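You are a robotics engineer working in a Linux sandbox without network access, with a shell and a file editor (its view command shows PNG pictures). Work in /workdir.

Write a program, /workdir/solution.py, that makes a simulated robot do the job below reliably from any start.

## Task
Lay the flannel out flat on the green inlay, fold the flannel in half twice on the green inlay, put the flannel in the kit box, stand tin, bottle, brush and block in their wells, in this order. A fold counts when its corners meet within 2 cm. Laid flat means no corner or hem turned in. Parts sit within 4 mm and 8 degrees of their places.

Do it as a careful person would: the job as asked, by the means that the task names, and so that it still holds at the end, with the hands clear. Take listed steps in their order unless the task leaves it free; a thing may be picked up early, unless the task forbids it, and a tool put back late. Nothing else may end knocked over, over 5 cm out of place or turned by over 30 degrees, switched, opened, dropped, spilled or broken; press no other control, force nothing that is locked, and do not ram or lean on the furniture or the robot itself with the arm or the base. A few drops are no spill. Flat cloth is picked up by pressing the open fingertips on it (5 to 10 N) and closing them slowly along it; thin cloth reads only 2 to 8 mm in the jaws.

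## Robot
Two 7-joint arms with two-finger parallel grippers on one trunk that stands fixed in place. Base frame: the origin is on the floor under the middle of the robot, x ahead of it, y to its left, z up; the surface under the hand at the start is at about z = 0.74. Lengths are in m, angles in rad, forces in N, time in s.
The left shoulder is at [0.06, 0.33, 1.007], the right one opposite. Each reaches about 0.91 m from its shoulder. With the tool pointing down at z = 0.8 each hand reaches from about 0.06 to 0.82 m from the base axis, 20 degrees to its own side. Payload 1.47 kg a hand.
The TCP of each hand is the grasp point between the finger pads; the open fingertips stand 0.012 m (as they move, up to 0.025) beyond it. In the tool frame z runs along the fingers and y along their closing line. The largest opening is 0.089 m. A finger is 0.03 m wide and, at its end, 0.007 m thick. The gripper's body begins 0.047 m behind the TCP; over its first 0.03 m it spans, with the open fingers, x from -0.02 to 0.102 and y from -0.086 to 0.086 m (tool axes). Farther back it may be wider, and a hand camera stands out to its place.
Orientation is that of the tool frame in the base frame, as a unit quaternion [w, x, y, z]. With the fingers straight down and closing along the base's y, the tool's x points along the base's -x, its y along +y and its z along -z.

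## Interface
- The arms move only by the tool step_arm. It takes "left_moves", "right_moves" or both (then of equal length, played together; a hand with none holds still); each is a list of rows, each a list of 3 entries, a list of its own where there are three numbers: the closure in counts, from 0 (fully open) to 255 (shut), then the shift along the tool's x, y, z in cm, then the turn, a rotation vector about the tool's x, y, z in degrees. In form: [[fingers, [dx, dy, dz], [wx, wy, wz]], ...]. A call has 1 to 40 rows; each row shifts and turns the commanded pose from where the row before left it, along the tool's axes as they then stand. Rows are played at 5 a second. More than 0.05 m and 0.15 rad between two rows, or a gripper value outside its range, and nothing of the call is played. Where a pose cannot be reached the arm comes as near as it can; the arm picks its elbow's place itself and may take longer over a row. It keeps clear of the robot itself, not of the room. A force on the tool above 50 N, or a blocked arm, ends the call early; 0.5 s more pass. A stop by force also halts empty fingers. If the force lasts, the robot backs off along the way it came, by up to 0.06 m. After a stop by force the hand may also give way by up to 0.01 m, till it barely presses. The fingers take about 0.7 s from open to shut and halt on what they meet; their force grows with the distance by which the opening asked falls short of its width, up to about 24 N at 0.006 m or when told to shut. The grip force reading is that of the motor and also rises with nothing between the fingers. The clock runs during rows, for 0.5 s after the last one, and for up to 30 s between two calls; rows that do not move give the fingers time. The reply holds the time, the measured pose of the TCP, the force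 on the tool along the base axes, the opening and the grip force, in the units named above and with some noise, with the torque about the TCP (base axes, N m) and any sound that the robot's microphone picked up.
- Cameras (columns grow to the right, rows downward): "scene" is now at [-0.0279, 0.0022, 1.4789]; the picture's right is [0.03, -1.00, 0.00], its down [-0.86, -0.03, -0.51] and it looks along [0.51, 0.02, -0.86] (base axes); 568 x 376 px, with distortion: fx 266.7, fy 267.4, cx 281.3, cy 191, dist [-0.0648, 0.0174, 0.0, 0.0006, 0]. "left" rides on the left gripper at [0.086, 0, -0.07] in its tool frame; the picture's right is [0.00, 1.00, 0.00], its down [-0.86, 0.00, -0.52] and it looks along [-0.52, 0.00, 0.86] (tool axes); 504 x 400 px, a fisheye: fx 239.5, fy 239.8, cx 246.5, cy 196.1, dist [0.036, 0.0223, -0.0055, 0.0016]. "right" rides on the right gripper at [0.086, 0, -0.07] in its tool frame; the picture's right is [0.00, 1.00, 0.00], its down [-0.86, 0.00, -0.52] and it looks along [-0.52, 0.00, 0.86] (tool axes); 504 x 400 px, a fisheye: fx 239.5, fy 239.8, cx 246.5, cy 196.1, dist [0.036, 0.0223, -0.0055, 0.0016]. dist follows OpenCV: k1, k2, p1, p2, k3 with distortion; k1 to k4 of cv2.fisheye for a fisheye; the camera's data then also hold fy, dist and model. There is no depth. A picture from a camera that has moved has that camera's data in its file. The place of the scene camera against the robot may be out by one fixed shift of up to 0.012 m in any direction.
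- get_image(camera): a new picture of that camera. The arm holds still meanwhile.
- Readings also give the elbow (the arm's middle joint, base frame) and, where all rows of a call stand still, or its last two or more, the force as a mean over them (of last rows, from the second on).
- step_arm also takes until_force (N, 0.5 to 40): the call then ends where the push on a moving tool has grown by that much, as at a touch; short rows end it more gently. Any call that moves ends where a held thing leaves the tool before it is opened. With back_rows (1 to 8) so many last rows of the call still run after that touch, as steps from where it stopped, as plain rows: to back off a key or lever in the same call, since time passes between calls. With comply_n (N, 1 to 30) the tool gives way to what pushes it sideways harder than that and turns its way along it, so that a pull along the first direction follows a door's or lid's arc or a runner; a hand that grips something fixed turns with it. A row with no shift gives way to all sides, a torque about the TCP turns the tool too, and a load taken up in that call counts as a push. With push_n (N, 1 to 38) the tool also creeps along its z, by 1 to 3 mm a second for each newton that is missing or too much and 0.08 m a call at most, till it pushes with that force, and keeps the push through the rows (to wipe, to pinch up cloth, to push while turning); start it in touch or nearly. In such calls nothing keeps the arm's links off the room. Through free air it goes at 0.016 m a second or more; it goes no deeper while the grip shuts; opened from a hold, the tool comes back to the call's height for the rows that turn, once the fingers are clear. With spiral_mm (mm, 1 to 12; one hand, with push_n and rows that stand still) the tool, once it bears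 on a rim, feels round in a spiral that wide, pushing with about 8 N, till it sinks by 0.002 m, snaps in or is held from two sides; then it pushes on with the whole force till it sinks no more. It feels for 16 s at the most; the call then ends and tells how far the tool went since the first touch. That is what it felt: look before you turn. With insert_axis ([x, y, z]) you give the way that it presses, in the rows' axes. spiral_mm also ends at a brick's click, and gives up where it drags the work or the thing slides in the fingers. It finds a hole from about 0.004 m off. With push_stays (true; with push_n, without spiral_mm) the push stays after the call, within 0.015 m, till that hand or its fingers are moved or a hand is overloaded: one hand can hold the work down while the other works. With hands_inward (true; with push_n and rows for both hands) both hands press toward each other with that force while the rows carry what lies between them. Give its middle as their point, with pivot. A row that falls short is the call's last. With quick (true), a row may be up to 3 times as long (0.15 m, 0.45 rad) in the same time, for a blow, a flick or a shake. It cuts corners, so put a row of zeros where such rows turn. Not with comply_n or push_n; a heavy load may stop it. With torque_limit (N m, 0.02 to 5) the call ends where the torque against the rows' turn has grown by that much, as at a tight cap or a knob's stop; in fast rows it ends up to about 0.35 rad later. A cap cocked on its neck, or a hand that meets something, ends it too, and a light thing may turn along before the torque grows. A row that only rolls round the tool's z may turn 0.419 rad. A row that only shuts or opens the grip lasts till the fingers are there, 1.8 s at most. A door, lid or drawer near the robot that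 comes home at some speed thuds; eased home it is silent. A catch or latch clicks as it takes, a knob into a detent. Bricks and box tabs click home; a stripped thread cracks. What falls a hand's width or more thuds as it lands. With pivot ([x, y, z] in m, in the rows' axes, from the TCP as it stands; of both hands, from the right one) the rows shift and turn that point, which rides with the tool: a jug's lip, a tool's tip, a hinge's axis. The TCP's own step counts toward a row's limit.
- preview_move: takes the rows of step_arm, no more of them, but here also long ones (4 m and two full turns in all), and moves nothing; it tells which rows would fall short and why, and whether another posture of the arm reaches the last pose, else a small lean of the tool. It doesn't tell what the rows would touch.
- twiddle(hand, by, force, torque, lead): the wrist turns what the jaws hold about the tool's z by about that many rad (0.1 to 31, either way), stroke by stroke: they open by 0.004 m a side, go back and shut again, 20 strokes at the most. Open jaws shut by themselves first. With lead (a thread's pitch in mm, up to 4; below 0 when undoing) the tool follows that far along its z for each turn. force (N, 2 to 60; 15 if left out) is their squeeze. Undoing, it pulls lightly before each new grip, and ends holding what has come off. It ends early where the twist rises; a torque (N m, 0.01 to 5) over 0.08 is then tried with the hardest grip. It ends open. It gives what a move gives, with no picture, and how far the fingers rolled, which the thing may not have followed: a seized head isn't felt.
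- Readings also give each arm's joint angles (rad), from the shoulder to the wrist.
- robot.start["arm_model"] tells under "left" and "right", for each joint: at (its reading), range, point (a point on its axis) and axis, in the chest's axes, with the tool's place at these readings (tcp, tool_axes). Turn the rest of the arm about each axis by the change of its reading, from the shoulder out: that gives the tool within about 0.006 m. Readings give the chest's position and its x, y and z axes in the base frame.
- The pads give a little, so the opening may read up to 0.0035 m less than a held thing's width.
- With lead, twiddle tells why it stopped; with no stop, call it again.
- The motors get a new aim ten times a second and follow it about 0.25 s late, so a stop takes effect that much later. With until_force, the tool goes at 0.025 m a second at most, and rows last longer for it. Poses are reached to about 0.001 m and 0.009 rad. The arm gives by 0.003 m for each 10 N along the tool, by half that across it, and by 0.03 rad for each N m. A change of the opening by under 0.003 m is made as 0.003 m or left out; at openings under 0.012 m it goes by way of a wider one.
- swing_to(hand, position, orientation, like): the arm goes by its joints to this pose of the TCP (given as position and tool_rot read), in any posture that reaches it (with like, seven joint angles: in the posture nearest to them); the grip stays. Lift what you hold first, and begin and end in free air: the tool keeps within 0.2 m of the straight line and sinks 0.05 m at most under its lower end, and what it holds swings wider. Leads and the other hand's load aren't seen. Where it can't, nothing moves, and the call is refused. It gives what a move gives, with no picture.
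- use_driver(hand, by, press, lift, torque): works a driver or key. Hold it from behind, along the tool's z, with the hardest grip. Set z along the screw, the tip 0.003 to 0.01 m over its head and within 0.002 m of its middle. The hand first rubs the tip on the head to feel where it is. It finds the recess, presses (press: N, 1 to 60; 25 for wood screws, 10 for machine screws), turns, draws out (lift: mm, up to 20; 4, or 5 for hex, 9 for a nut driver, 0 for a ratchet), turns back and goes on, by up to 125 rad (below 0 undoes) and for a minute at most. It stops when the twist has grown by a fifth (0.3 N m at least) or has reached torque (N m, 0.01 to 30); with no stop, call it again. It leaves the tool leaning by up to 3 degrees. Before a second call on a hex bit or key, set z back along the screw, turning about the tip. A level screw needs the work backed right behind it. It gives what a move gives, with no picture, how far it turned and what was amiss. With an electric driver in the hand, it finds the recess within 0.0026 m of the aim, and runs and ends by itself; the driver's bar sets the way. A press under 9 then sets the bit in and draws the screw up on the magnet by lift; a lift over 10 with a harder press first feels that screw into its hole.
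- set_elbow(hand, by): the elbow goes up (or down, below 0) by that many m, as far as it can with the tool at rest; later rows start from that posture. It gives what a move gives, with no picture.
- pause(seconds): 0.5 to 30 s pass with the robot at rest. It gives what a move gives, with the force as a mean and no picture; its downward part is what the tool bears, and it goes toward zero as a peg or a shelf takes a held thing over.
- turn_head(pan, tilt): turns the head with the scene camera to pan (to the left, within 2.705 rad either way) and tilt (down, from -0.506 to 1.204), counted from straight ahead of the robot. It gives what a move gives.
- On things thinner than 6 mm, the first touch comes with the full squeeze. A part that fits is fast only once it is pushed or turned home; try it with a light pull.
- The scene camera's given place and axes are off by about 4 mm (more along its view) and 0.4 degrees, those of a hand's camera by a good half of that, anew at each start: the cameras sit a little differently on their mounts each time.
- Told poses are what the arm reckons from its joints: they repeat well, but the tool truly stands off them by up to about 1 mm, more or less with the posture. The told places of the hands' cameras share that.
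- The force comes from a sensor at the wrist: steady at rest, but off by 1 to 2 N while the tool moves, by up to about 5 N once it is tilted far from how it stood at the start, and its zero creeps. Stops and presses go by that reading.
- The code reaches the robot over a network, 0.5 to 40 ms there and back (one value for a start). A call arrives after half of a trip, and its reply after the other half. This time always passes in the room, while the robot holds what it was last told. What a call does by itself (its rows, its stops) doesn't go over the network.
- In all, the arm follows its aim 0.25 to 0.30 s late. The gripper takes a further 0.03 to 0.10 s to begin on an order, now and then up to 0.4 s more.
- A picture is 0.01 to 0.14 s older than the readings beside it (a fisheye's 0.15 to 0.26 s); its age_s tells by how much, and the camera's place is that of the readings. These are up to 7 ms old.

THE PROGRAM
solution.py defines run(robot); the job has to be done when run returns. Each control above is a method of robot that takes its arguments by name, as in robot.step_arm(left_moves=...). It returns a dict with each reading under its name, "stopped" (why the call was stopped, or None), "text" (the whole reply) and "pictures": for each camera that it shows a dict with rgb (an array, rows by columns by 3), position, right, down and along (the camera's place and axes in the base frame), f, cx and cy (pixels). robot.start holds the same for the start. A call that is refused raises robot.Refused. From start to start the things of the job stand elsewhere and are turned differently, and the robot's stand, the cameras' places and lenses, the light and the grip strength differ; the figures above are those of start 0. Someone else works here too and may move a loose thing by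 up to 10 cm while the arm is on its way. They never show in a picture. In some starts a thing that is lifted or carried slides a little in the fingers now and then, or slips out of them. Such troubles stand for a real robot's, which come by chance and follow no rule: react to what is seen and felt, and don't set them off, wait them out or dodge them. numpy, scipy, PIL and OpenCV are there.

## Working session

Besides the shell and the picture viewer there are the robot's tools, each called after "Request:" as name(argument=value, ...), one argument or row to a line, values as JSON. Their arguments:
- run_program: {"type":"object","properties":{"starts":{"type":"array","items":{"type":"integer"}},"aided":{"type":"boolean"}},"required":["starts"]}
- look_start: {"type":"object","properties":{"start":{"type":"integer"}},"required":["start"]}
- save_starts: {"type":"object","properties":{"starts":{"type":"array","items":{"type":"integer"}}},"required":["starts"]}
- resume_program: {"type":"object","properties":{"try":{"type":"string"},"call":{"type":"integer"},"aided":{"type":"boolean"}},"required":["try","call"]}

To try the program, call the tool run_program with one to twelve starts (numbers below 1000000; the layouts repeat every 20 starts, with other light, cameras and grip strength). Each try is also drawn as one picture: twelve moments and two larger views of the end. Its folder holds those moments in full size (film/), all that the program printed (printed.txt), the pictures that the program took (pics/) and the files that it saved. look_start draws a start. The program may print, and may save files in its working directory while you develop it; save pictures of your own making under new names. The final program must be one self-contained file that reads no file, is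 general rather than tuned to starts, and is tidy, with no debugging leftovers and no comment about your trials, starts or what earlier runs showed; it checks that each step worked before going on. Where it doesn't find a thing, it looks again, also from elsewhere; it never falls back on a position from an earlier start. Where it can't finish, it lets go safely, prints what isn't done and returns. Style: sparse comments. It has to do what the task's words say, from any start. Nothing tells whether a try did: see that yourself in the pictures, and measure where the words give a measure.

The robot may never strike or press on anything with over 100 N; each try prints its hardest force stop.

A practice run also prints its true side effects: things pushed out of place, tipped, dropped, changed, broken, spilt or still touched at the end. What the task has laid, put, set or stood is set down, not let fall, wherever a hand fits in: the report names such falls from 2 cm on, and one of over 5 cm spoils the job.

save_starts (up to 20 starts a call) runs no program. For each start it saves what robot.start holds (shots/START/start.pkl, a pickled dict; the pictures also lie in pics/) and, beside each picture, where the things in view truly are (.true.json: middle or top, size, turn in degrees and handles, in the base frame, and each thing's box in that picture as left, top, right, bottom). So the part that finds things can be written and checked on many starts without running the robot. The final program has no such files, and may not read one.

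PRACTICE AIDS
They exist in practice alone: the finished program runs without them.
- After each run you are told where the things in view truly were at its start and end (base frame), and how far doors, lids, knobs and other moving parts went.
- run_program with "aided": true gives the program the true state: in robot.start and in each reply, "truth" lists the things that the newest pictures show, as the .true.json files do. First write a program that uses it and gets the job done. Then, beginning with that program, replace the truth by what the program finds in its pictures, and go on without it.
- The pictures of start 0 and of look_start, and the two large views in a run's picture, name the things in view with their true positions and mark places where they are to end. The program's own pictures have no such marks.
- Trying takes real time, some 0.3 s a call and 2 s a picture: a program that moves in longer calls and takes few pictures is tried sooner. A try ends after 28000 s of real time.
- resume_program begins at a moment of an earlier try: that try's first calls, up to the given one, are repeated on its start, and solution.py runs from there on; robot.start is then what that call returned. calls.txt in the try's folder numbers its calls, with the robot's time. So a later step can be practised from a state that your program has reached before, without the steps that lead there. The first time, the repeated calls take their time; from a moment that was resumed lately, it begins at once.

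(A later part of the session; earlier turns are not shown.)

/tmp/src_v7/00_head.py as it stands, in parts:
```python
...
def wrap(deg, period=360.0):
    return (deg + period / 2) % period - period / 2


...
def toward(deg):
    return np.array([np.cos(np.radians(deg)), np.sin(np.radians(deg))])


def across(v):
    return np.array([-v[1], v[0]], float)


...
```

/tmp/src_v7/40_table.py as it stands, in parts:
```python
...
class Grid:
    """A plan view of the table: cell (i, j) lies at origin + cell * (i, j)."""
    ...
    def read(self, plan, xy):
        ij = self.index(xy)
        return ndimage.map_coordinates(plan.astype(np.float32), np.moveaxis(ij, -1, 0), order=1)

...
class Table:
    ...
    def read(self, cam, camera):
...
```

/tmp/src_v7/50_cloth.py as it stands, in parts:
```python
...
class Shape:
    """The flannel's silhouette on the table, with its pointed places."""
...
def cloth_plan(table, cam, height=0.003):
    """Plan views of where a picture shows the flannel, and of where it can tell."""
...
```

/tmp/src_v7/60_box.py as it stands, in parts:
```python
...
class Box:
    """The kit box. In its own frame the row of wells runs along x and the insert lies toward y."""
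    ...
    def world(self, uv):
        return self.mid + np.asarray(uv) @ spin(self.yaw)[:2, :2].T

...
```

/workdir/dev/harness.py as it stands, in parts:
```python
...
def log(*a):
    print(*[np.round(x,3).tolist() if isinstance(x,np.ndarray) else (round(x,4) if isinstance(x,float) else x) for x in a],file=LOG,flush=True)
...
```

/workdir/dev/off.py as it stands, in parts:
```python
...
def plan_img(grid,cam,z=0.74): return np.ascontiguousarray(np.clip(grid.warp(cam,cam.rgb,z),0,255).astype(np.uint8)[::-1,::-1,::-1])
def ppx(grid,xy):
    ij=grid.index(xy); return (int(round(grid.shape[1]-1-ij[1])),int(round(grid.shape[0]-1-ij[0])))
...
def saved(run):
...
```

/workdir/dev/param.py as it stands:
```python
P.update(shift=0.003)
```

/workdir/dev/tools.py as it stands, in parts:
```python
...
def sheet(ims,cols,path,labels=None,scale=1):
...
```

```bash
cd /workdir; ls runs/064_*/ runs/064_*/film | head -60; cat dev/pv.py; python dev/pv.py '064_*' 3 1 pinched hang down laid over
```

```text
runs/064_start47/:
calls.txt
film
film.png
log.txt
p003_over.pkl
p005_hover.pkl
p006_hover.pkl
p010_pinched.pkl
p011_pinched.pkl
p013_hang.pkl
p015_down.pkl
p017_laid.pkl
p023_over.pkl
pics
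printed.txt
solution.py

runs/064_start47/film:
00_191s.png
01_191s.png
02_207s.png
03_207s.png
04_207s.png
05_207s.png
06_219s.png
07_219s.png
08_219s.png
09_219s.png
10_226s.png
11_226s.png
exec(open('/workdir/dev/off.py').read())
# raw pictures of a run: pv.py glob cols scale tags...
ims=[];lb=[]
for d0 in sum([sorted(glob.glob('runs/'+g)) for g in sys.argv[1].split(',')],[]):
  for f in sorted(glob.glob(d0+'/p0*.pkl')+glob.glob(d0+'/p[1-9]*.pkl')):
    tag=f.split('_')[-1][:-4]
    if tag not in sys.argv[4:]: continue
    d=pickle.load(open(f,'rb')); i=d['pic']['rgb'][...,::-1].copy(); cam=Cam(d['pic'])
    x=[x for x in d['truth'] or [] if x['name']=='flannel']
    if x and (d['cam']=='scene' or tag=='over'):
        c=cam.project(np.array(x[0]['centre'],float)); h=70 if d['cam']=='scene' else 120
        M=np.float32([[200/h,0,200-c[0]*200/h],[0,200/h,200-c[1]*200/h]]); i=cv2.warpAffine(i,M,(504,400),flags=cv2.INTER_CUBIC)
    else: M=np.float32([[1,0,0],[0,1,0]])
    if x:
        for k,p in enumerate(x[0]['own_corners']):
            q=(M@np.r_[cam.project(np.array(p,float)),1]).astype(int).tolist(); cv2.circle(i,q,3,(0,0,255),1); cv2.putText(i,str(k),(q[0]+4,q[1]+4),0,0.45,(255,0,0))
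    ims.append(cv2.resize(i,None,fx=float(sys.argv[3]),fy=float(sys.argv[3]),interpolation=cv2.INTER_AREA)); lb.append(d0[5:8]+'/'+d0.split('start')[-1]+' '+f.split('/')[-1][1:-4])
sheet(ims,int(sys.argv[2]),'/tmp/a.png',lb,1)
```

View /tmp/a.png

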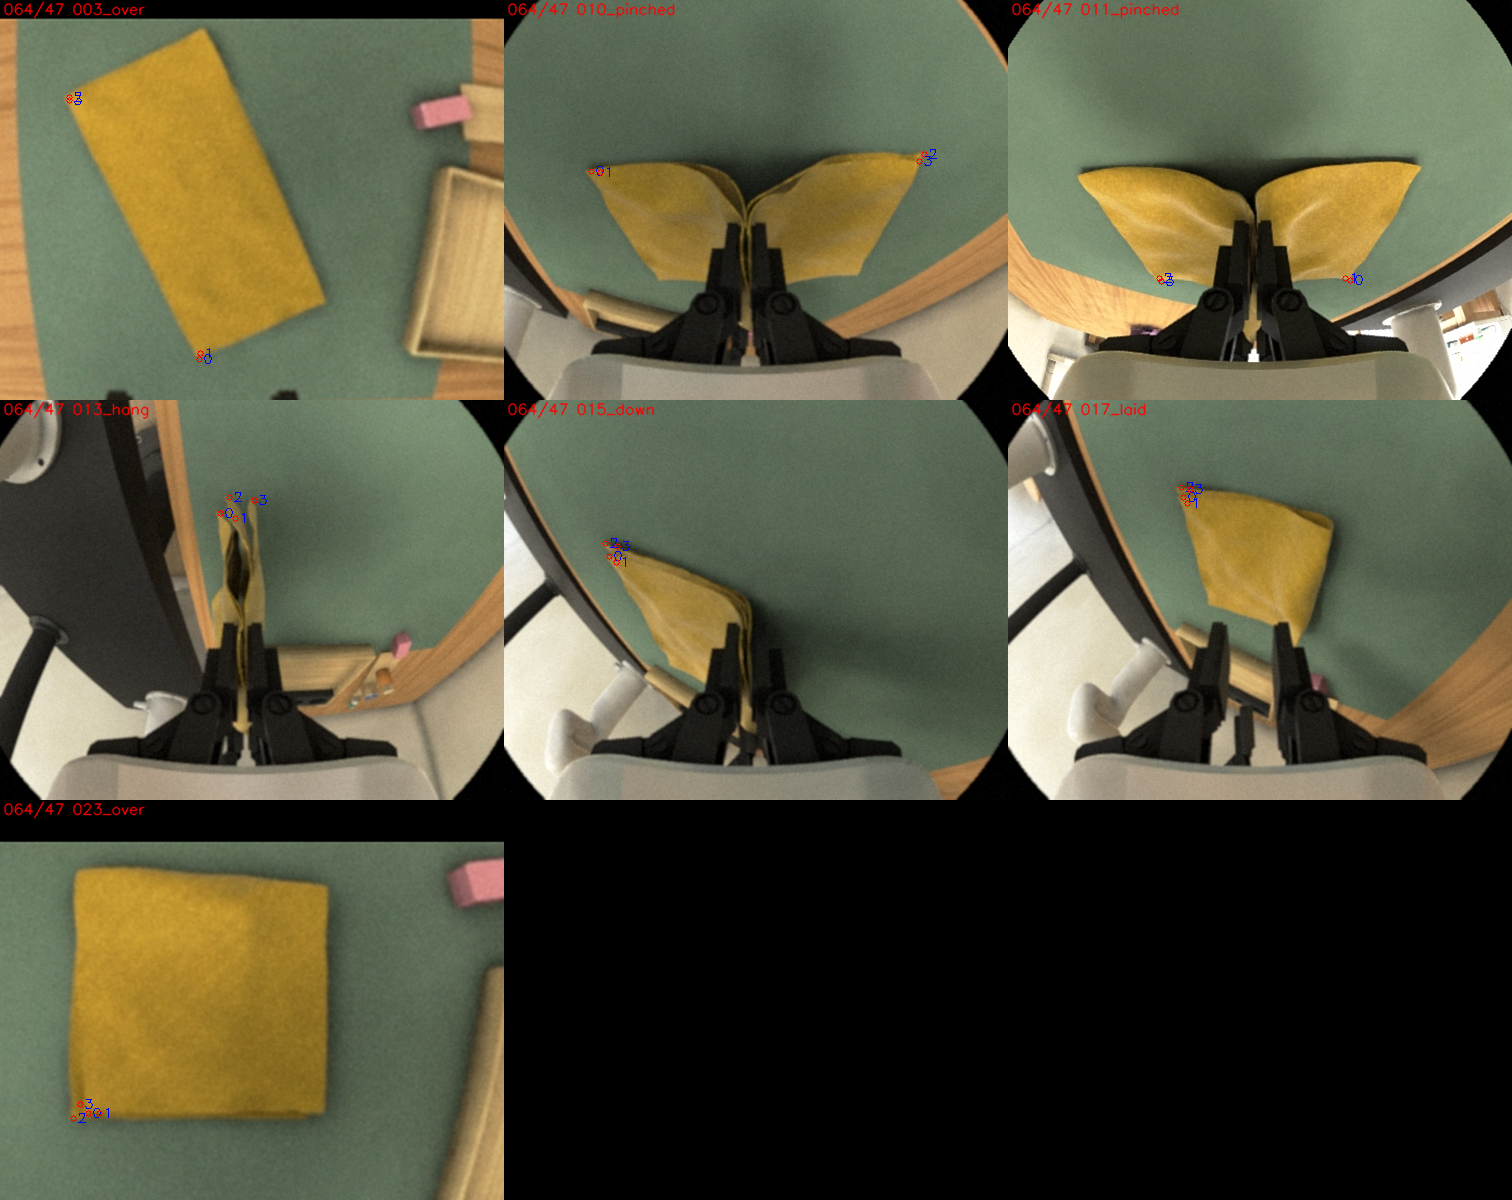

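```bash
cd /workdir; for d in runs/053_*; do echo "== $d"; sed -n '/FOLDED 1/,$p' $d/log.txt | grep -v '^#' | grep -E "PINCH|INBOX|INTO|VIEW|NOTE|GOFAIL|DRAPE" | cut -c1-150 | head -14; done; grep -n "def into_box" -A42 runs/053_start68/solution.py
```

```text
== runs/053_start60
NOTE gather 121 True [0.0027, 0.0031]
NOTE flat
DRAPE 124 True
VIEW 127 area 0.27 sides [162, 151, 171, 159] diag [226, 229] blunt 15 stray 13 | open 0.26 d [13, 6, 33, 29, 8, 34] 
NOTE fold2 xy 34 3d 34 [[1, 6, 9], [11, 3, 1], [7, 6, 4], [-19, -14, 1]]
NOTE boxmoved 139 False
INTO_BOX 141 
VIEW 145 area 0.29 sides [165, 194, 186, 138] diag [259, 219] blunt 36 stray 22 | open 0.29 d [16, 56, 43, 112, 70, 98] 
INBOX False [0.103, 0.114]
NOTE box xy 108 3d 112 [[34, 33, 11], [19, 27, 13], [-14, -12, 36], [-38, -47, 43]]
NOTE items 1439
== runs/053_start61
NOTE gather 108 True [0.0032, 0.0024]
NOTE flat
DRAPE 111 True
VIEW 114 area 0.28 sides [166, 184, 154, 149] diag [230, 231] blunt 12 stray 9 | open 0.27 d [35, 24, 25, 12, 19, 45] 
NOTE fold2 xy 45 3d 45 [[-5, -9, 12], [19, 16, 6], [-4, 8, 4], [-12, -16, 5]]
NOTE boxmoved 125 False
INTO_BOX 127 
VIEW 130 area 0.28 sides [173, 185, 152, 152] diag [234, 232] blunt 21 stray 20 | open 0.28 d [13, 33, 40, 53, 30, 63] 
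INBOX True [0.095, 0.093]
NOTE box xy 62 3d 63 [[14, 11, 16], [11, 23, 13], [-13, 1, 7], [-11, -35, 25]]
NOTE items 1323
== runs/053_start62
NOTE gather 137 True [0.0025, 0.0065]
NOTE flat
DRAPE 140 True
VIEW 143 area 0.28 sides [162, 167, 156, 176] diag [236, 231] blunt 7 stray 6 | open 0.28 d [22, 11, 13, 26, 32, 14] 
NOTE fold2 xy 32 3d 32 [[-19, 2, 3], [3, 5, 1], [13, 1, 1], [4, -8, 1]]
NOTE boxmoved 155 False
INTO_BOX 157 
VIEW 160 area 0.34 sides [243, 131, 139, 292] diag [336, 202] blunt 60 stray 22 | open 0.32 d [212, 22, 206, 41, 200, 221] 
INBOX False [0.162, 0.115]
NOTE box xy 221 3d 221 [[15, -101, 1], [14, 111, 7], [-4, 98, 7], [-25, -107, 9]]
NOTE items 1479
== runs/053_start63
NOTE gather 132 True [0.0028, 0.0024]
NOTE flat
DRAPE 135 True
VIEW 138 area 0.26 sides [158, 154, 157, 156] diag [220, 222] blunt 5 stray 3 | open 0.25 d [15, 13, 7, 1, 6, 15] 
NOTE fold2 xy 15 3d 15 [[-4, -2, 1], [10, 3, 2], [-3, 4, 3], [-4, -3, 2]]
NOTE boxmoved 148 False
INTO_BOX 150 
VIEW 154 area 0.28 sides [172, 142, 169, 174] diag [240, 223] blunt 20 stray 17 | open 0.28 d [57, 11, 64, 22, 47, 75] 
INBOX True [0.1, 0.099]
NOTE box xy 74 3d 75 [[-21, -8, 7], [30, 20, 9], [21, 14, 9], [-30, -25, 18]]
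NOTE items 1611
== runs/053_start64
== runs/053_start65
NOTE gather 175 True [0.0056, 0.0059]
NOTE flat
DRAPE 178 True
VIEW 181 area 0.25 sides [165, 163, 144, 152] diag [227, 213] blunt 7 stray 5 | open 0.24 d [10, 8, 3, 9, 12, 7] 
NOTE fold2 xy 12 3d 12 [[1, 7, 2], [5, -2, 1], [-3, -4, 3], [-2, -1, 3]]
NOTE boxmoved 193 False
INTO_BOX 195 
VIEW 198 area 0.28 sides [168, 176, 173, 144] diag [236, 230] blunt 22 stray 20 | open 0.28 d [8, 64, 16, 68, 62, 71] 
INBOX True [0.098, 0.101]
NOTE box xy 69 3d 71 [[13, 27, 9], [7, 32, 9], [-13, -23, 34], [-9, -35, 25]]
NOTE items 1553
== runs/053_start66
== runs/053_start67
NOTE gather 158 True [0.0032, 0.0027]
NOTE flat
DRAPE 161 True
VIEW 164 area 0.26 sides [157, 155, 161, 157] diag [224, 222] blunt 4 stray 3 | open 0.25 d [18, 17, 10, 5, 8, 20] 
NOTE fold2 xy 20 3d 20 [[-5, -1, 1], [12, 4, 1], [-3, 2, 8], [-5, -6, 2]]
GOFAIL 173 [0.0, 0.0036]
INTO_BOX 173 
VIEW 182 area 0.16 sides [170, 156, 55, 170] diag [220, 150] blunt 22 stray 11 | open 0.16 d [7, 56, 41, 16, 55, 16] 
INBOX False [0.087, 0.382]
NOTE box xy 56 3d 56 [[17, -1, 5], [16, -8, 7], [-35, 15, 1], [1, -4, 3]]
NOTE boxmoved 193 False
INTO_BOX 195 
VIEW 198 area 0.28 sides [147, 161, 185, 164] diag [224, 238] blunt 17 stray 11 | open 0.26 d [58, 39, 27, 4, 24, 59] 
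INBOX True [0.104, 0.103]
== runs/053_start68
NOTE gather 141 True [0.0027, 0.0036]
NOTE flat
DRAPE 144 True
VIEW 147 area 0.27 sides [173, 160, 154, 157] diag [229, 226] blunt 12 stray 9 | open 0.27 d [14, 13, 36, 21, 18, 26] 
NOTE fold2 xy 36 3d 36 [[-4, -2, 10], [4, 6, 1], [-6, 14, 3], [5, -20, 3]]
NOTE boxmoved 157 False
INTO_BOX 159 
VIEW 166 area 0.30 sides [237, 164, 119, 212] diag [303, 191] blunt 34 stray 18 | open 0.3 d [14, 149, 54, 155, 154, 154] 
INBOX False [0.142, 0.122]
NOTE box xy 154 3d 155 [[22, 73, 14], [10, 71, 8], [-42, -64, 44], [10, -80, 38]]
NOTE items 1484
== runs/053_start69
NOTE gather 169 True [0.0084, 0.0028]
NOTE flat
DRAPE 172 True
VIEW 175 area 0.28 sides [156, 150, 185, 177] diag [232, 239] blunt 23 stray 17 | open 0.27 d [52, 20, 25, 34, 34, 29] 
NOTE fold2 xy 52 3d 52 [[15, 24, 6], [-17, -17, 2], [-11, 2, 4], [11, -9, 0]]
NOTE boxmoved 185 False
INTO_BOX 187 
VIEW 190 area 0.26 sides [186, 171, 144, 145] diag [223, 232] blunt 23 stray 21 | open 0.27 d [78, 29, 19, 46, 53, 33] 
INBOX True [0.098, 0.099]
NOTE box xy 77 3d 78 [[15, 41, 11], [-8, -33, 16], [-13, -4, 15], [4, -4, 7]]
NOTE items 1954
== runs/053_start70
NOTE gather 145 True [0.0028, 0.0044]
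NOTE flat
DRAPE 148 True
VIEW 151 area 0.28 sides [170, 158, 153, 171] diag [229, 232] blunt 13 stray 11 | open 0.27 d [17, 33, 23, 6, 22, 14] 
NOTE fold2 xy 33 3d 33 [[1, 1, 11], [15, 0, 2], [-18, 3, 1], [3, -4, 8]]
NOTE boxmoved 161 False
INTO_BOX 163 
VIEW 167 area 0.29 sides [128, 210, 239, 147] diag [295, 199] blunt 64 stray 27 | open 0.29 d [11, 100, 27, 105, 111, 94] 
INBOX False [0.104, 0.126]
NOTE box xy 110 3d 111 [[22, 51, 11], [18, 41, 14], [-30, -46, 23], [-9, -46, 39]]
NOTE items 1552
== runs/053_start71
2271:    def into_box(self, shape):
2272-        """Take the folded flannel by its fold and lay it in the box."""
2273-        hands, quad = self.hands, Quad(shape)
2274-        k = quad.facing(toward(0))
2275-        e = unit(quad.corners[(k + 1) % 4] - quad.corners[k])
2276-        back = across(e)
2277-        poses = {h: hands.pose(h, quad.middles[k] + 0.013 * back + SIDES[h] * 0.069 * e, 0.006,
2278-                               bearing(SIDES[h] * e), 7 * back - SIDES[h] * APART * e) for h in HANDS}
2279-
2280-        def way(hold, pinch=None):
2281-            rise = [hands.pair(hold, hold.mid + u * back, z, hold.angle) for u, z in ((0.01, 0.045), (0.05, 0.12), (0.1, 0.19))]
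2282-            return self.way_to_box(hold, hold.mid + 0.1 * back, rise, pinch)
2283-
2284-        way(Hold(poses, APART), poses)
2285-        if not hands.hover(poses, 0.036) or not self.unmoved(shape, poses, 0.008):
2286-            return
2287-        self.scoop(poses, back)
2288-        hold = Hold(hands.poses(), APART)
2289-        hold.span -= 0.004
2290-        carry, lay = way(hold)
2291-        while hands.go(carry, 0.03):
2292-            if not self.scene.box_moved():
2293-                if hands.go(lay, 0.02, until_force=12):
2294-                    hands.release()
2295-                break
2296-            now = Hold(hands.poses())
2297-            hold.angle = now.angle
2298-            carry, lay = self.way_to_box(hold, now.mid)
2299-
2300-    def is_in_box(self, shape):
2301-        return np.abs(self.scene.box.local(shape.line) - Box.BAY).max() < 0.106 and self.is_folded(shape, 2)
2302-
2303-    def put_away(self):
2304-        shape = self.overview()
2305-        for _ in range(5):
2306-            shape = self.fold_once(self.flatten(shape))
2307-            folded = False
2308-            for _ in range(3):
2309-                if self.is_folded(shape, 1):
2310-                    shape = self.fold_twice(shape)
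2311-                    folded = self.is_folded(shape, 2)
2312-            for _ in range(3 * folded):
2313-                if self.table.on_inlay(shape.mid, 0.06) and self.is_folded(shape, 2):
```

```bash
cd /workdir; sed -n 1,60p src/60_box.py; grep -l "INBOX" runs/05[6-9]*/log.txt runs/06*/log.txt; cat > /tmp/ib.py <<'E'
exec(open('/workdir/dev/off.py').read())
ims=[];lb=[]
for run in sorted(glob.glob('runs/062_*')):
    L=open(run+'/log.txt').read().split('\n')
    for i,l in enumerate(L):
        if l.startswith('INBOX'):
            v=[x for x in L[:i] if x.startswith('VIEW')]; n=int(v[-1].split()[1]); n0=int(v[-2].split()[1])
            t,rd=saved(run); c=rd(n); s=Shape(t.grid,cloth_plan(t,c,0.012)[0])
            box=Box(*pickle.load(open(run+'/state.pkl','rb'))['box']); bay=box.world(Box.BAY)
            a=wrap(box.yaw-85,90)+85; on=toward(a-90); u=(s.line-bay)@on; w=(s.line-bay)@across(on)
            print(run,round(box.yaw),round(a),'onward',np.round(1e3*np.r_[u.min(),u.max()]),'across',np.round(1e3*np.r_[w.min(),w.max()]),'top',c.fl['top_z'],v[-2][:80])
            g=Grid(bay-0.16,bay+0.16,0.0008); im=plan_img(g,c,0.752)
            for k,q in enumerate(c.C): cv2.circle(im,ppx(g,q),3,(0,0,255),1)
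            ims.append(im); lb.append(run[5:])
sheet(ims,3,'/tmp/a.png',lb,1)
E
python /tmp/ib.py
```

```text
def box_distance(points, half):
    d = np.abs(points) - half
    return np.linalg.norm(np.maximum(d, 0), axis=-1) + np.minimum(d.max(-1), 0)


class Box:
    """The kit box. In its own frame the row of wells runs along x and the insert lies toward y."""

    HALF = np.array([0.106, 0.136])
    RIM, INSERT, FLOOR = 0.03, 0.027, 0.008
    BAY, BAY_HALF = np.array([0.0, -0.033]), np.array([0.1, 0.097])
    ROW = 0.097
    WELLS = {'tin': (-0.066, 0.023), 'bottle': (-0.016, 0.012), 'brush': (0.029, 0.018), 'block': (0.075, 0.0135)}

    def __init__(self, mid, yaw, z):
        self.mid, self.yaw, self.z = np.array(mid, float), float(yaw), z
        self.seen = {}

    def world(self, uv):
        return self.mid + np.asarray(uv) @ spin(self.yaw)[:2, :2].T

    def local(self, xy):
        return (np.asarray(xy)[..., :2] - self.mid) @ spin(self.yaw)[:2, :2]

    def well(self, name):
        return self.world((self.WELLS[name][0], self.ROW))

    def distance(self, points):
        uv, z = self.local(points), points[..., 2:] - self.z
        outer = box_distance(np.concatenate([uv, z], -1), np.r_[self.HALF, self.RIM])
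        bay = box_distance(np.concatenate([uv - self.BAY, z - 1 - self.FLOOR], -1), np.r_[self.BAY_HALF, 1])
        return np.maximum(outer, -bay)

    @classmethod
    def search(cls, table, cam):
        """The box in one picture, by its dark insert beside the pale bay; None if it doesn't show."""
        grid = Grid((table.low[0] - 0.1, table.rig.wall), table.high + (0.2, 0.0), 0.004)
        grey = (np.abs(cam.red - 0.15) < 0.2) & (np.abs(cam.blue - 0.1) < 0.17)
        dark = grey & (cam.level < 0.58) & (cam.red + cam.blue > 0.1) & ~cam.hidden
        pale = (cam.red > 0.15) & (cam.red < 0.39) & (cam.blue < -0.12) | (cam.blue < -0.55)
        dark, pale = (grid.warp(cam, image, table.z + cls.INSERT) for image in (dark, pale))
        steps = np.arange(-64, 65) * grid.cell
        offsets = np.stack(np.meshgrid(steps, steps, indexing='ij'), -1)
        best = (0.0, None)
        for yaw in range(0, 360, 4):
            uv = offsets @ spin(yaw)[:2, :2]
            insert = box_distance(uv, (0.1, 0.033))
            bay = box_distance(uv + (0, 0.13), (0.09, 0.08)) < 0
            ring = (insert > 0.004) & (insert < 0.016)
            kernel = (insert < 0) / np.sum(insert < 0) - ring / ring.sum()
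            score = cv2.filter2D(dark, -1, kernel, borderType=cv2.BORDER_CONSTANT)
            score += 0.4 * cv2.filter2D(pale, -1, bay / bay.sum(), borderType=cv2.BORDER_CONSTANT)
            if score.max() > best[0]:
                row = grid.world(np.unravel_index(np.argmax(score), score.shape))
                best = (score.max(), cls(row - cls.ROW * toward(yaw + 90), yaw, table.z))
        return best[1] if best[0] > 0.8 else None

    def edges(self):
        """Points and outward normals, in the box's frame, of each well's mouth and of the insert's outline."""
        def rectangle(mid, half, n):
runs/056_start47/log.txt
runs/057_start47/log.txt
runs/062_start72/log.txt
runs/062_start73/log.txt
runs/062_start75/log.txt
runs/062_start76/log.txt
runs/062_start77/log.txt
runs/062_start79/log.txt
runs/062_start82/log.txt
runs/062_start72 166 76 onward [-108.   52.] across [-78.  92.] top 0.785 VIEW 256 area 0.26 sides [157, 157, 153, 161] diag [224, 220] blunt 4 stray 3 | 
runs/062_start73 97 97 onward [-83.  89.] across [-88.  78.] top 0.773 VIEW 234 area 0.26 sides [158, 153, 160, 157] diag [224, 221] blunt 3 stray 4 | 
runs/062_start75 349 79 onward [-98.  73.] across [-95.  70.] top 0.764 VIEW 147 area 0.26 sides [161, 155, 161, 157] diag [226, 222] blunt 7 stray 5 | 
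runs/062_start76 343 73 onward [-73.  91.] across [-93.  77.] top 0.767 VIEW 141 area 0.26 sides [150, 162, 159, 152] diag [217, 224] blunt 10 stray 6 |
runs/062_start77 177 87 onward [-40. 121.] across [203. 364.] top 0.769 VIEW 248 area 0.26 sides [163, 159, 152, 155] diag [228, 216] blunt 3 stray 3 | 
runs/062_start77 177 87 onward [-40. 120.] across [203. 362.] top 0.769 VIEW 259 area 0.25 sides [162, 156, 148, 155] diag [223, 216] blunt 5 stray 3 | 
runs/062_start77 177 87 onward [-90.  80.] across [-92.  80.] top 0.778 VIEW 271 area 0.25 sides [160, 157, 149, 154] diag [222, 215] blunt 4 stray 3 | 
runs/062_start79 275 95 onward [-84.  88.] across [-91.  81.] top 0.777 VIEW 196 area 0.26 sides [150, 160, 161, 153] diag [218, 224] blunt 5 stray 6 | 
runs/062_start82 270 90 onward [-105.   28.] across [-86.  95.] top 0.784 VIEW 133 area 0.28 sides [159, 170, 160, 162] diag [232, 229] blunt 11 stray 10 
```

View /tmp/a.png

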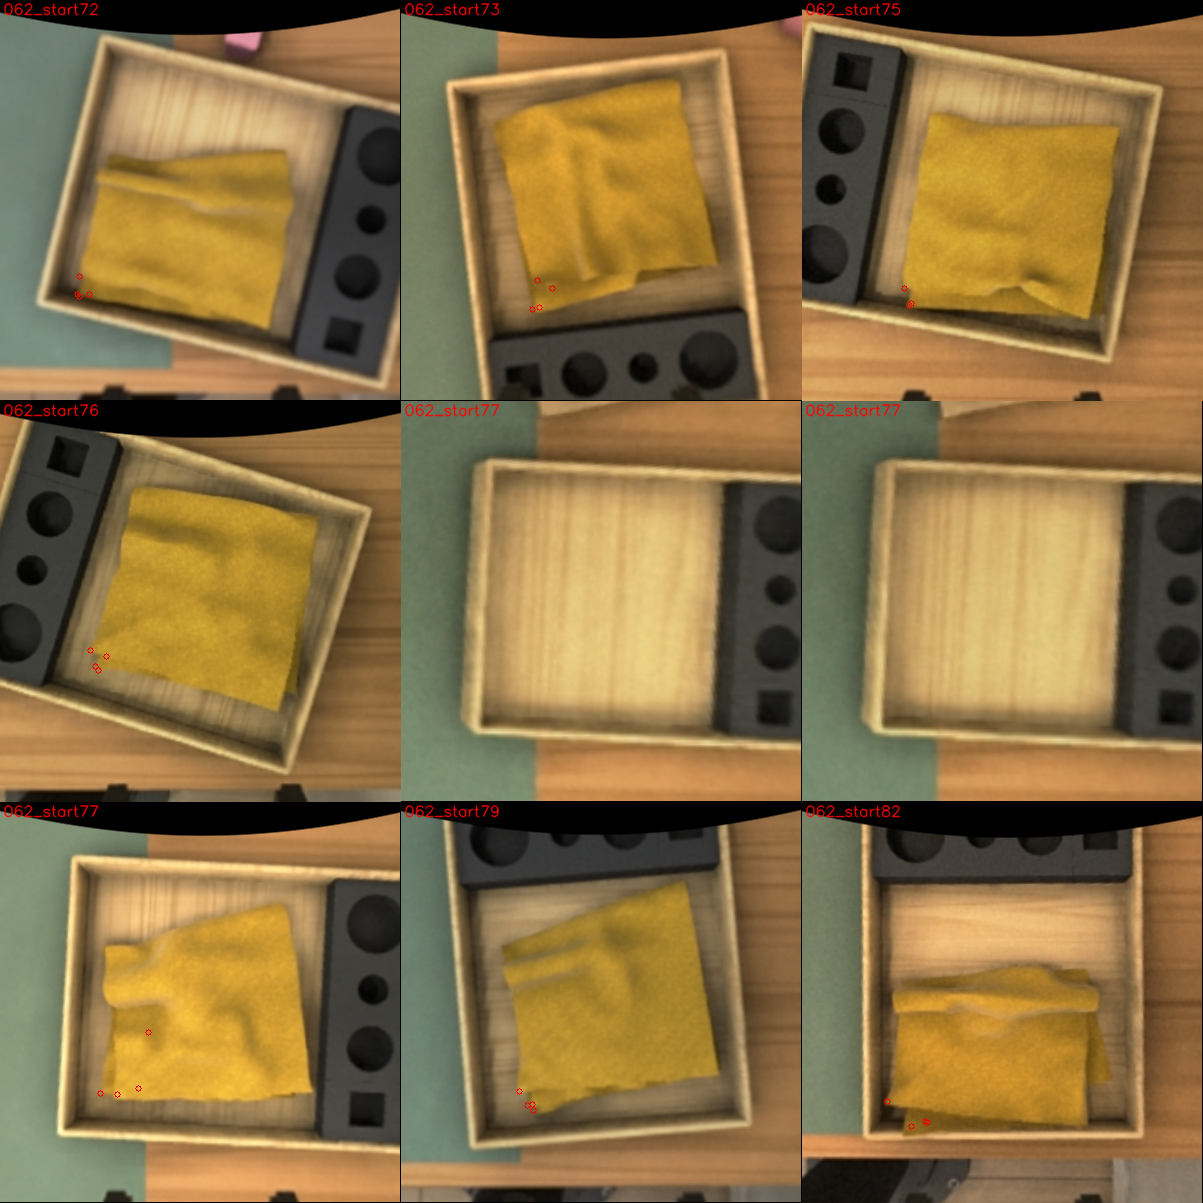

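```bash
cd /workdir; grep -B14 -m1 "INBOX" runs/062_start72/log.txt | cut -c1-260; echo; grep -B14 -m1 "INBOX" runs/062_start82/log.txt | cut -c1-260; echo;  grep -B12 -m2 "INBOX" runs/062_start77/log.txt | cut -c1-260; echo; grep -B12 -m1 "INBOX" runs/062_start79/log.txt | cut -c1-260;echo; grep -B12 -m1 "INBOX" runs/062_start73/log.txt | cut -c1-260
```

```text
# 266 step_arm  t=512.2 (29)   l [0.4931, 0.2253, 0.8016] F[-0.1, -1.0, 0.2] w0.0044/27.7 r [0.4995, 0.1133, 0.798] F[-0.5, 1.2, 0.1] w0.0037/28.3
NOTE gather 266 True [0.0044, 0.0037]
# 267 step_arm  t=516.4 (51)   l [0.2777, -0.0439, 0.937] F[0.0, 0.0, 0.0] w0.0044/27.8 r [0.255, -0.1508, 0.938] F[-0.6, 0.8, 0.1] w0.0037/27.8
# 268 get_image right t=None (2)  
NOTE boxmoved 268 False
# 269 step_arm  t=525.8 (107)   l [0.3799, -0.0676, 0.7825] F[-0.4, -0.4, 0.5] w0.0044/27.6 r [0.3533, -0.1755, 0.7828] F[0.0, 1.4, 1.3] w0.0037/27.5
# 270 step_arm  t=530.0 (37)   l [0.4165, -0.0802, 0.7684] F[-0.2, -0.2, 0.3] w0.0799/0.1 r [0.392, -0.1813, 0.7692] F[-0.6, 0.4, -0.1] w0.0803/0.1
# 271 step_arm  t=531.0 (5)   l [0.4158, -0.0789, 0.8489] F[-0.1, 0.1, -0.1] w0.0799/0.0 r [0.3909, -0.1806, 0.8485] F[0.0, 0.6, 0.1] w0.0803/0.0
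INTO_BOX 271 
ABANDON 271
# 272 step_arm  t=533.3 (4)   l [0.3996, 0.4582, 0.9896] F[0.2, -0.1, -0.2] w0.04/0.0
# 273 step_arm  t=535.9 (4)   r [0.2994, -0.1219, 0.9565] F[-0.2, 0.6, 0.3] w0.0407/0.1
# 274 get_image right t=None (1)  
VIEW 274 area 0.22 sides [160, 135, 158, 130] diag [219, 195] blunt 8 stray 9 | open 0.21 d [12, 21, 16, 5, 16, 15] 
INBOX False [0.108, 0.093]

# 143 step_arm  t=246.9 (27)   l [0.4936, 0.0393, 0.8017] F[0.0, -0.5, 0.0] w0.0039/28.3 r [0.491, -0.0735, 0.8012] F[-0.2, 1.1, -0.3] w0.0044/27.7
NOTE gather 143 True [0.0039, 0.0044]
# 144 step_arm  t=251.1 (59)   l [0.2741, -0.2588, 0.939] F[-0.1, -0.4, -0.4] w0.0039/28.0 r [0.2752, -0.3707, 0.9382] F[-0.2, 1.2, -0.1] w0.0044/27.7
# 145 get_image right t=None (2)  
NOTE boxmoved 145 False
# 146 step_arm  t=260.8 (119)   l [0.3848, -0.2587, 0.7842] F[-0.6, -1.4, 3.1] w0.0039/28.4 r [0.3852, -0.3697, 0.7825] F[-0.7, 0.8, 1.0] w0.0044/27.5
# 147 step_arm  t=265.0 (44)   l [0.4227, -0.2617, 0.7682] F[-0.4, 0.4, 0.1] w0.08/0.5 r [0.4239, -0.3666, 0.7687] F[0.1, -0.1, 0.0] w0.0796/0.1
# 148 step_arm  t=266.1 (7)   l [0.4221, -0.2618, 0.8484] F[-0.4, 0.3, 0.3] w0.0796/0.0 r [0.4227, -0.3666, 0.8487] F[0.1, 0.2, -0.2] w0.0796/0.1
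INTO_BOX 148 
ABANDON 148
# 149 step_arm  t=268.6 (4)   l [0.4206, 0.3598, 0.9905] F[-0.1, -0.1, -0.2] w0.0405/0.1
# 150 step_arm  t=271.0 (4)   r [0.3173, -0.3143, 0.9563] F[0.0, 0.0, 0.1] w0.0407/0.2
# 151 get_image right t=None (2)  
VIEW 151 area 0.21 sides [161, 131, 162, 116] diag [212, 194] blunt 15 stray 11 | open 0.21 d [37, 5, 25, 32, 34, 29] 
INBOX False [0.096, 0.104]

# 252 step_arm  t=534.9 (5)   l [0.4989, 0.1946, 0.863] F[-0.5, 0.4, -0.4] w0.062/0.0 r [0.4943, 0.078, 0.8643] F[0.4, -0.4, 0.3] w0.062/0.0
# 253 get_image left t=None (1)  
MOVED
INTO_BOX 253 
ABANDON 253
# 254 step_arm  t=537.0 (4)   l [0.3987, 0.4592, 0.9899] F[-0.2, 0.0, -0.9] w0.04/0.1
# 255 step_arm  t=539.3 (4)   r [0.338, -0.1452, 0.955] F[-0.4, -0.3, 0.0] w0.04/0.0
# 256 get_image right t=None (1)  
# 257 step_arm  t=540.9 (3)   r [0.4004, -0.2401, 0.9896] F[-0.4, 0.0, 0.0] w0.04/0.0
# 258 step_arm  t=542.8 (3)   l [0.3923, 0.1257, 1.1164] F[0.1, -0.1, -0.9] w0.04/0.1
# 259 get_image left t=None (1)  
VIEW 259 area 0.25 sides [162, 156, 148, 155] diag [223, 216] blunt 5 stray 3 | open 0.25 d [19, 24, 69, 71, 9, 56] 
INBOX False [0.121, 0.364]
--
# 264 step_arm  t=550.6 (6)   l [0.4957, 0.1915, 0.8639] F[-0.4, 0.2, -0.4] w0.0617/0.0 r [0.4944, 0.0754, 0.8634] F[0.0, -0.5, 0.3] w0.0623/0.0
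# 265 get_image left t=None (1)  
MOVED
INTO_BOX 265 
ABANDON 265
# 266 step_arm  t=552.5 (4)   l [0.3997, 0.4608, 0.9906] F[-0.3, -0.2, -1.0] w0.04/0.1
# 267 step_arm  t=554.9 (4)   r [0.3363, -0.1442, 0.9561] F[-0.6, -0.6, 0.3] w0.04/0.1
# 268 get_image right t=None (1)  
# 269 step_arm  t=556.5 (3)   r [0.4, -0.2398, 0.9906] F[-0.3, 0.0, 0.1] w0.04/0.0
# 270 step_arm  t=559.0 (4)   l [0.3915, 0.1265, 1.1148] F[0.3, -0.3, -0.3] w0.04/0.0
# 271 get_image left t=None (2)  
VIEW 271 area 0.25 sides [160, 157, 149, 154] diag [222, 215] blunt 4 stray 3 | open 0.25 d [19, 24, 69, 71, 9, 56] 
INBOX False [0.121, 0.364]

# 207 step_arm  t=399.4 (50)   l [0.295, -0.1222, 0.9369] F[0.0, -0.4, -0.3] w0.0043/28.0 r [0.3029, -0.2311, 0.9387] F[-0.1, -0.2, -0.1] w0.004/9.6
# 208 get_image right t=None (3)  
NOTE boxmoved 208 False
# 209 step_arm  t=409.3 (96)   l [0.405, -0.1138, 0.7846] F[-1.1, -0.2, 5.0] w0.0043/28.4 r [0.4145, -0.2225, 0.7832] F[-0.3, 0.4, 0.7] w0.004/9.5
# 210 step_arm  t=413.5 (41)   l [0.4428, -0.1128, 0.7687] F[0.1, -0.5, -0.1] w0.0803/0.1 r [0.4521, -0.2151, 0.7681] F[-0.6, -0.1, 1.9] w0.0803/0.0
# 211 step_arm  t=415.2 (6)   l [0.4424, -0.1132, 0.8482] F[-0.3, -0.5, -0.2] w0.0803/0.1 r [0.4519, -0.2152, 0.8472] F[-0.2, 0.3, 0.2] w0.0803/0.1
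INTO_BOX 211 
ABANDON 211
# 212 step_arm  t=417.6 (4)   l [0.4194, 0.4608, 0.9929] F[-0.2, -0.2, -0.7] w0.0407/0.1
# 213 step_arm  t=419.8 (4)   r [0.3408, -0.1673, 0.9559] F[-0.1, -0.1, 0.0] w0.0407/0.1
# 214 get_image right t=None (2)  
VIEW 214 area 0.24 sides [161, 131, 155, 156] diag [221, 205] blunt 5 stray 5 | open 0.24 d [14, 14, 15, 5, 19, 13] 
INBOX True [0.091, 0.088]

# 248 get_image left t=None (6)  
NOTE boxmoved 248 False
# 249 step_arm  t=494.0 (99)   l [0.4002, -0.0816, 0.7818] F[0.1, 0.4, 0.5] w0.0044/21.8 r [0.414, -0.1934, 0.7819] F[-0.7, -0.3, 0.9] w0.0061/3.6
# 250 step_arm  t=498.1 (46)   l [0.4382, -0.0802, 0.768] F[0.4, 0.2, 0.3] w0.0796/0.0 r [0.4512, -0.1851, 0.7675] F[-1.0, -0.5, 2.5] w0.0809/0.4
# 251 step_arm  t=499.2 (7)   l [0.4385, -0.0803, 0.8477] F[0.6, 0.4, -0.4] w0.0796/0.0 r [0.4516, -0.1852, 0.8475] F[-0.4, -0.2, 0.4] w0.0802/0.0
INTO_BOX 251 
ABANDON 251
# 252 step_arm  t=501.6 (4)   l [0.3992, 0.5097, 0.9906] F[0.2, 0.1, -0.2] w0.0405/0.2
# 253 swing_to  t=503.4 (3)   r [0.3388, -0.1362, 0.9569] F[-1.3, -0.1, 0.0] w0.0802/0.0
# 254 step_arm  t=504.5 (2)   r [0.3391, -0.1372, 0.9568] F[-1.4, -0.2, -0.1] w0.0405/0.0
# 255 get_image right t=None (2)  
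VIEW 255 area 0.24 sides [154, 151, 145, 159] diag [218, 212] blunt 4 stray 3 | open 0.25 d [31, 22, 19, 25, 14, 18] 
INBOX True [0.088, 0.091]
```

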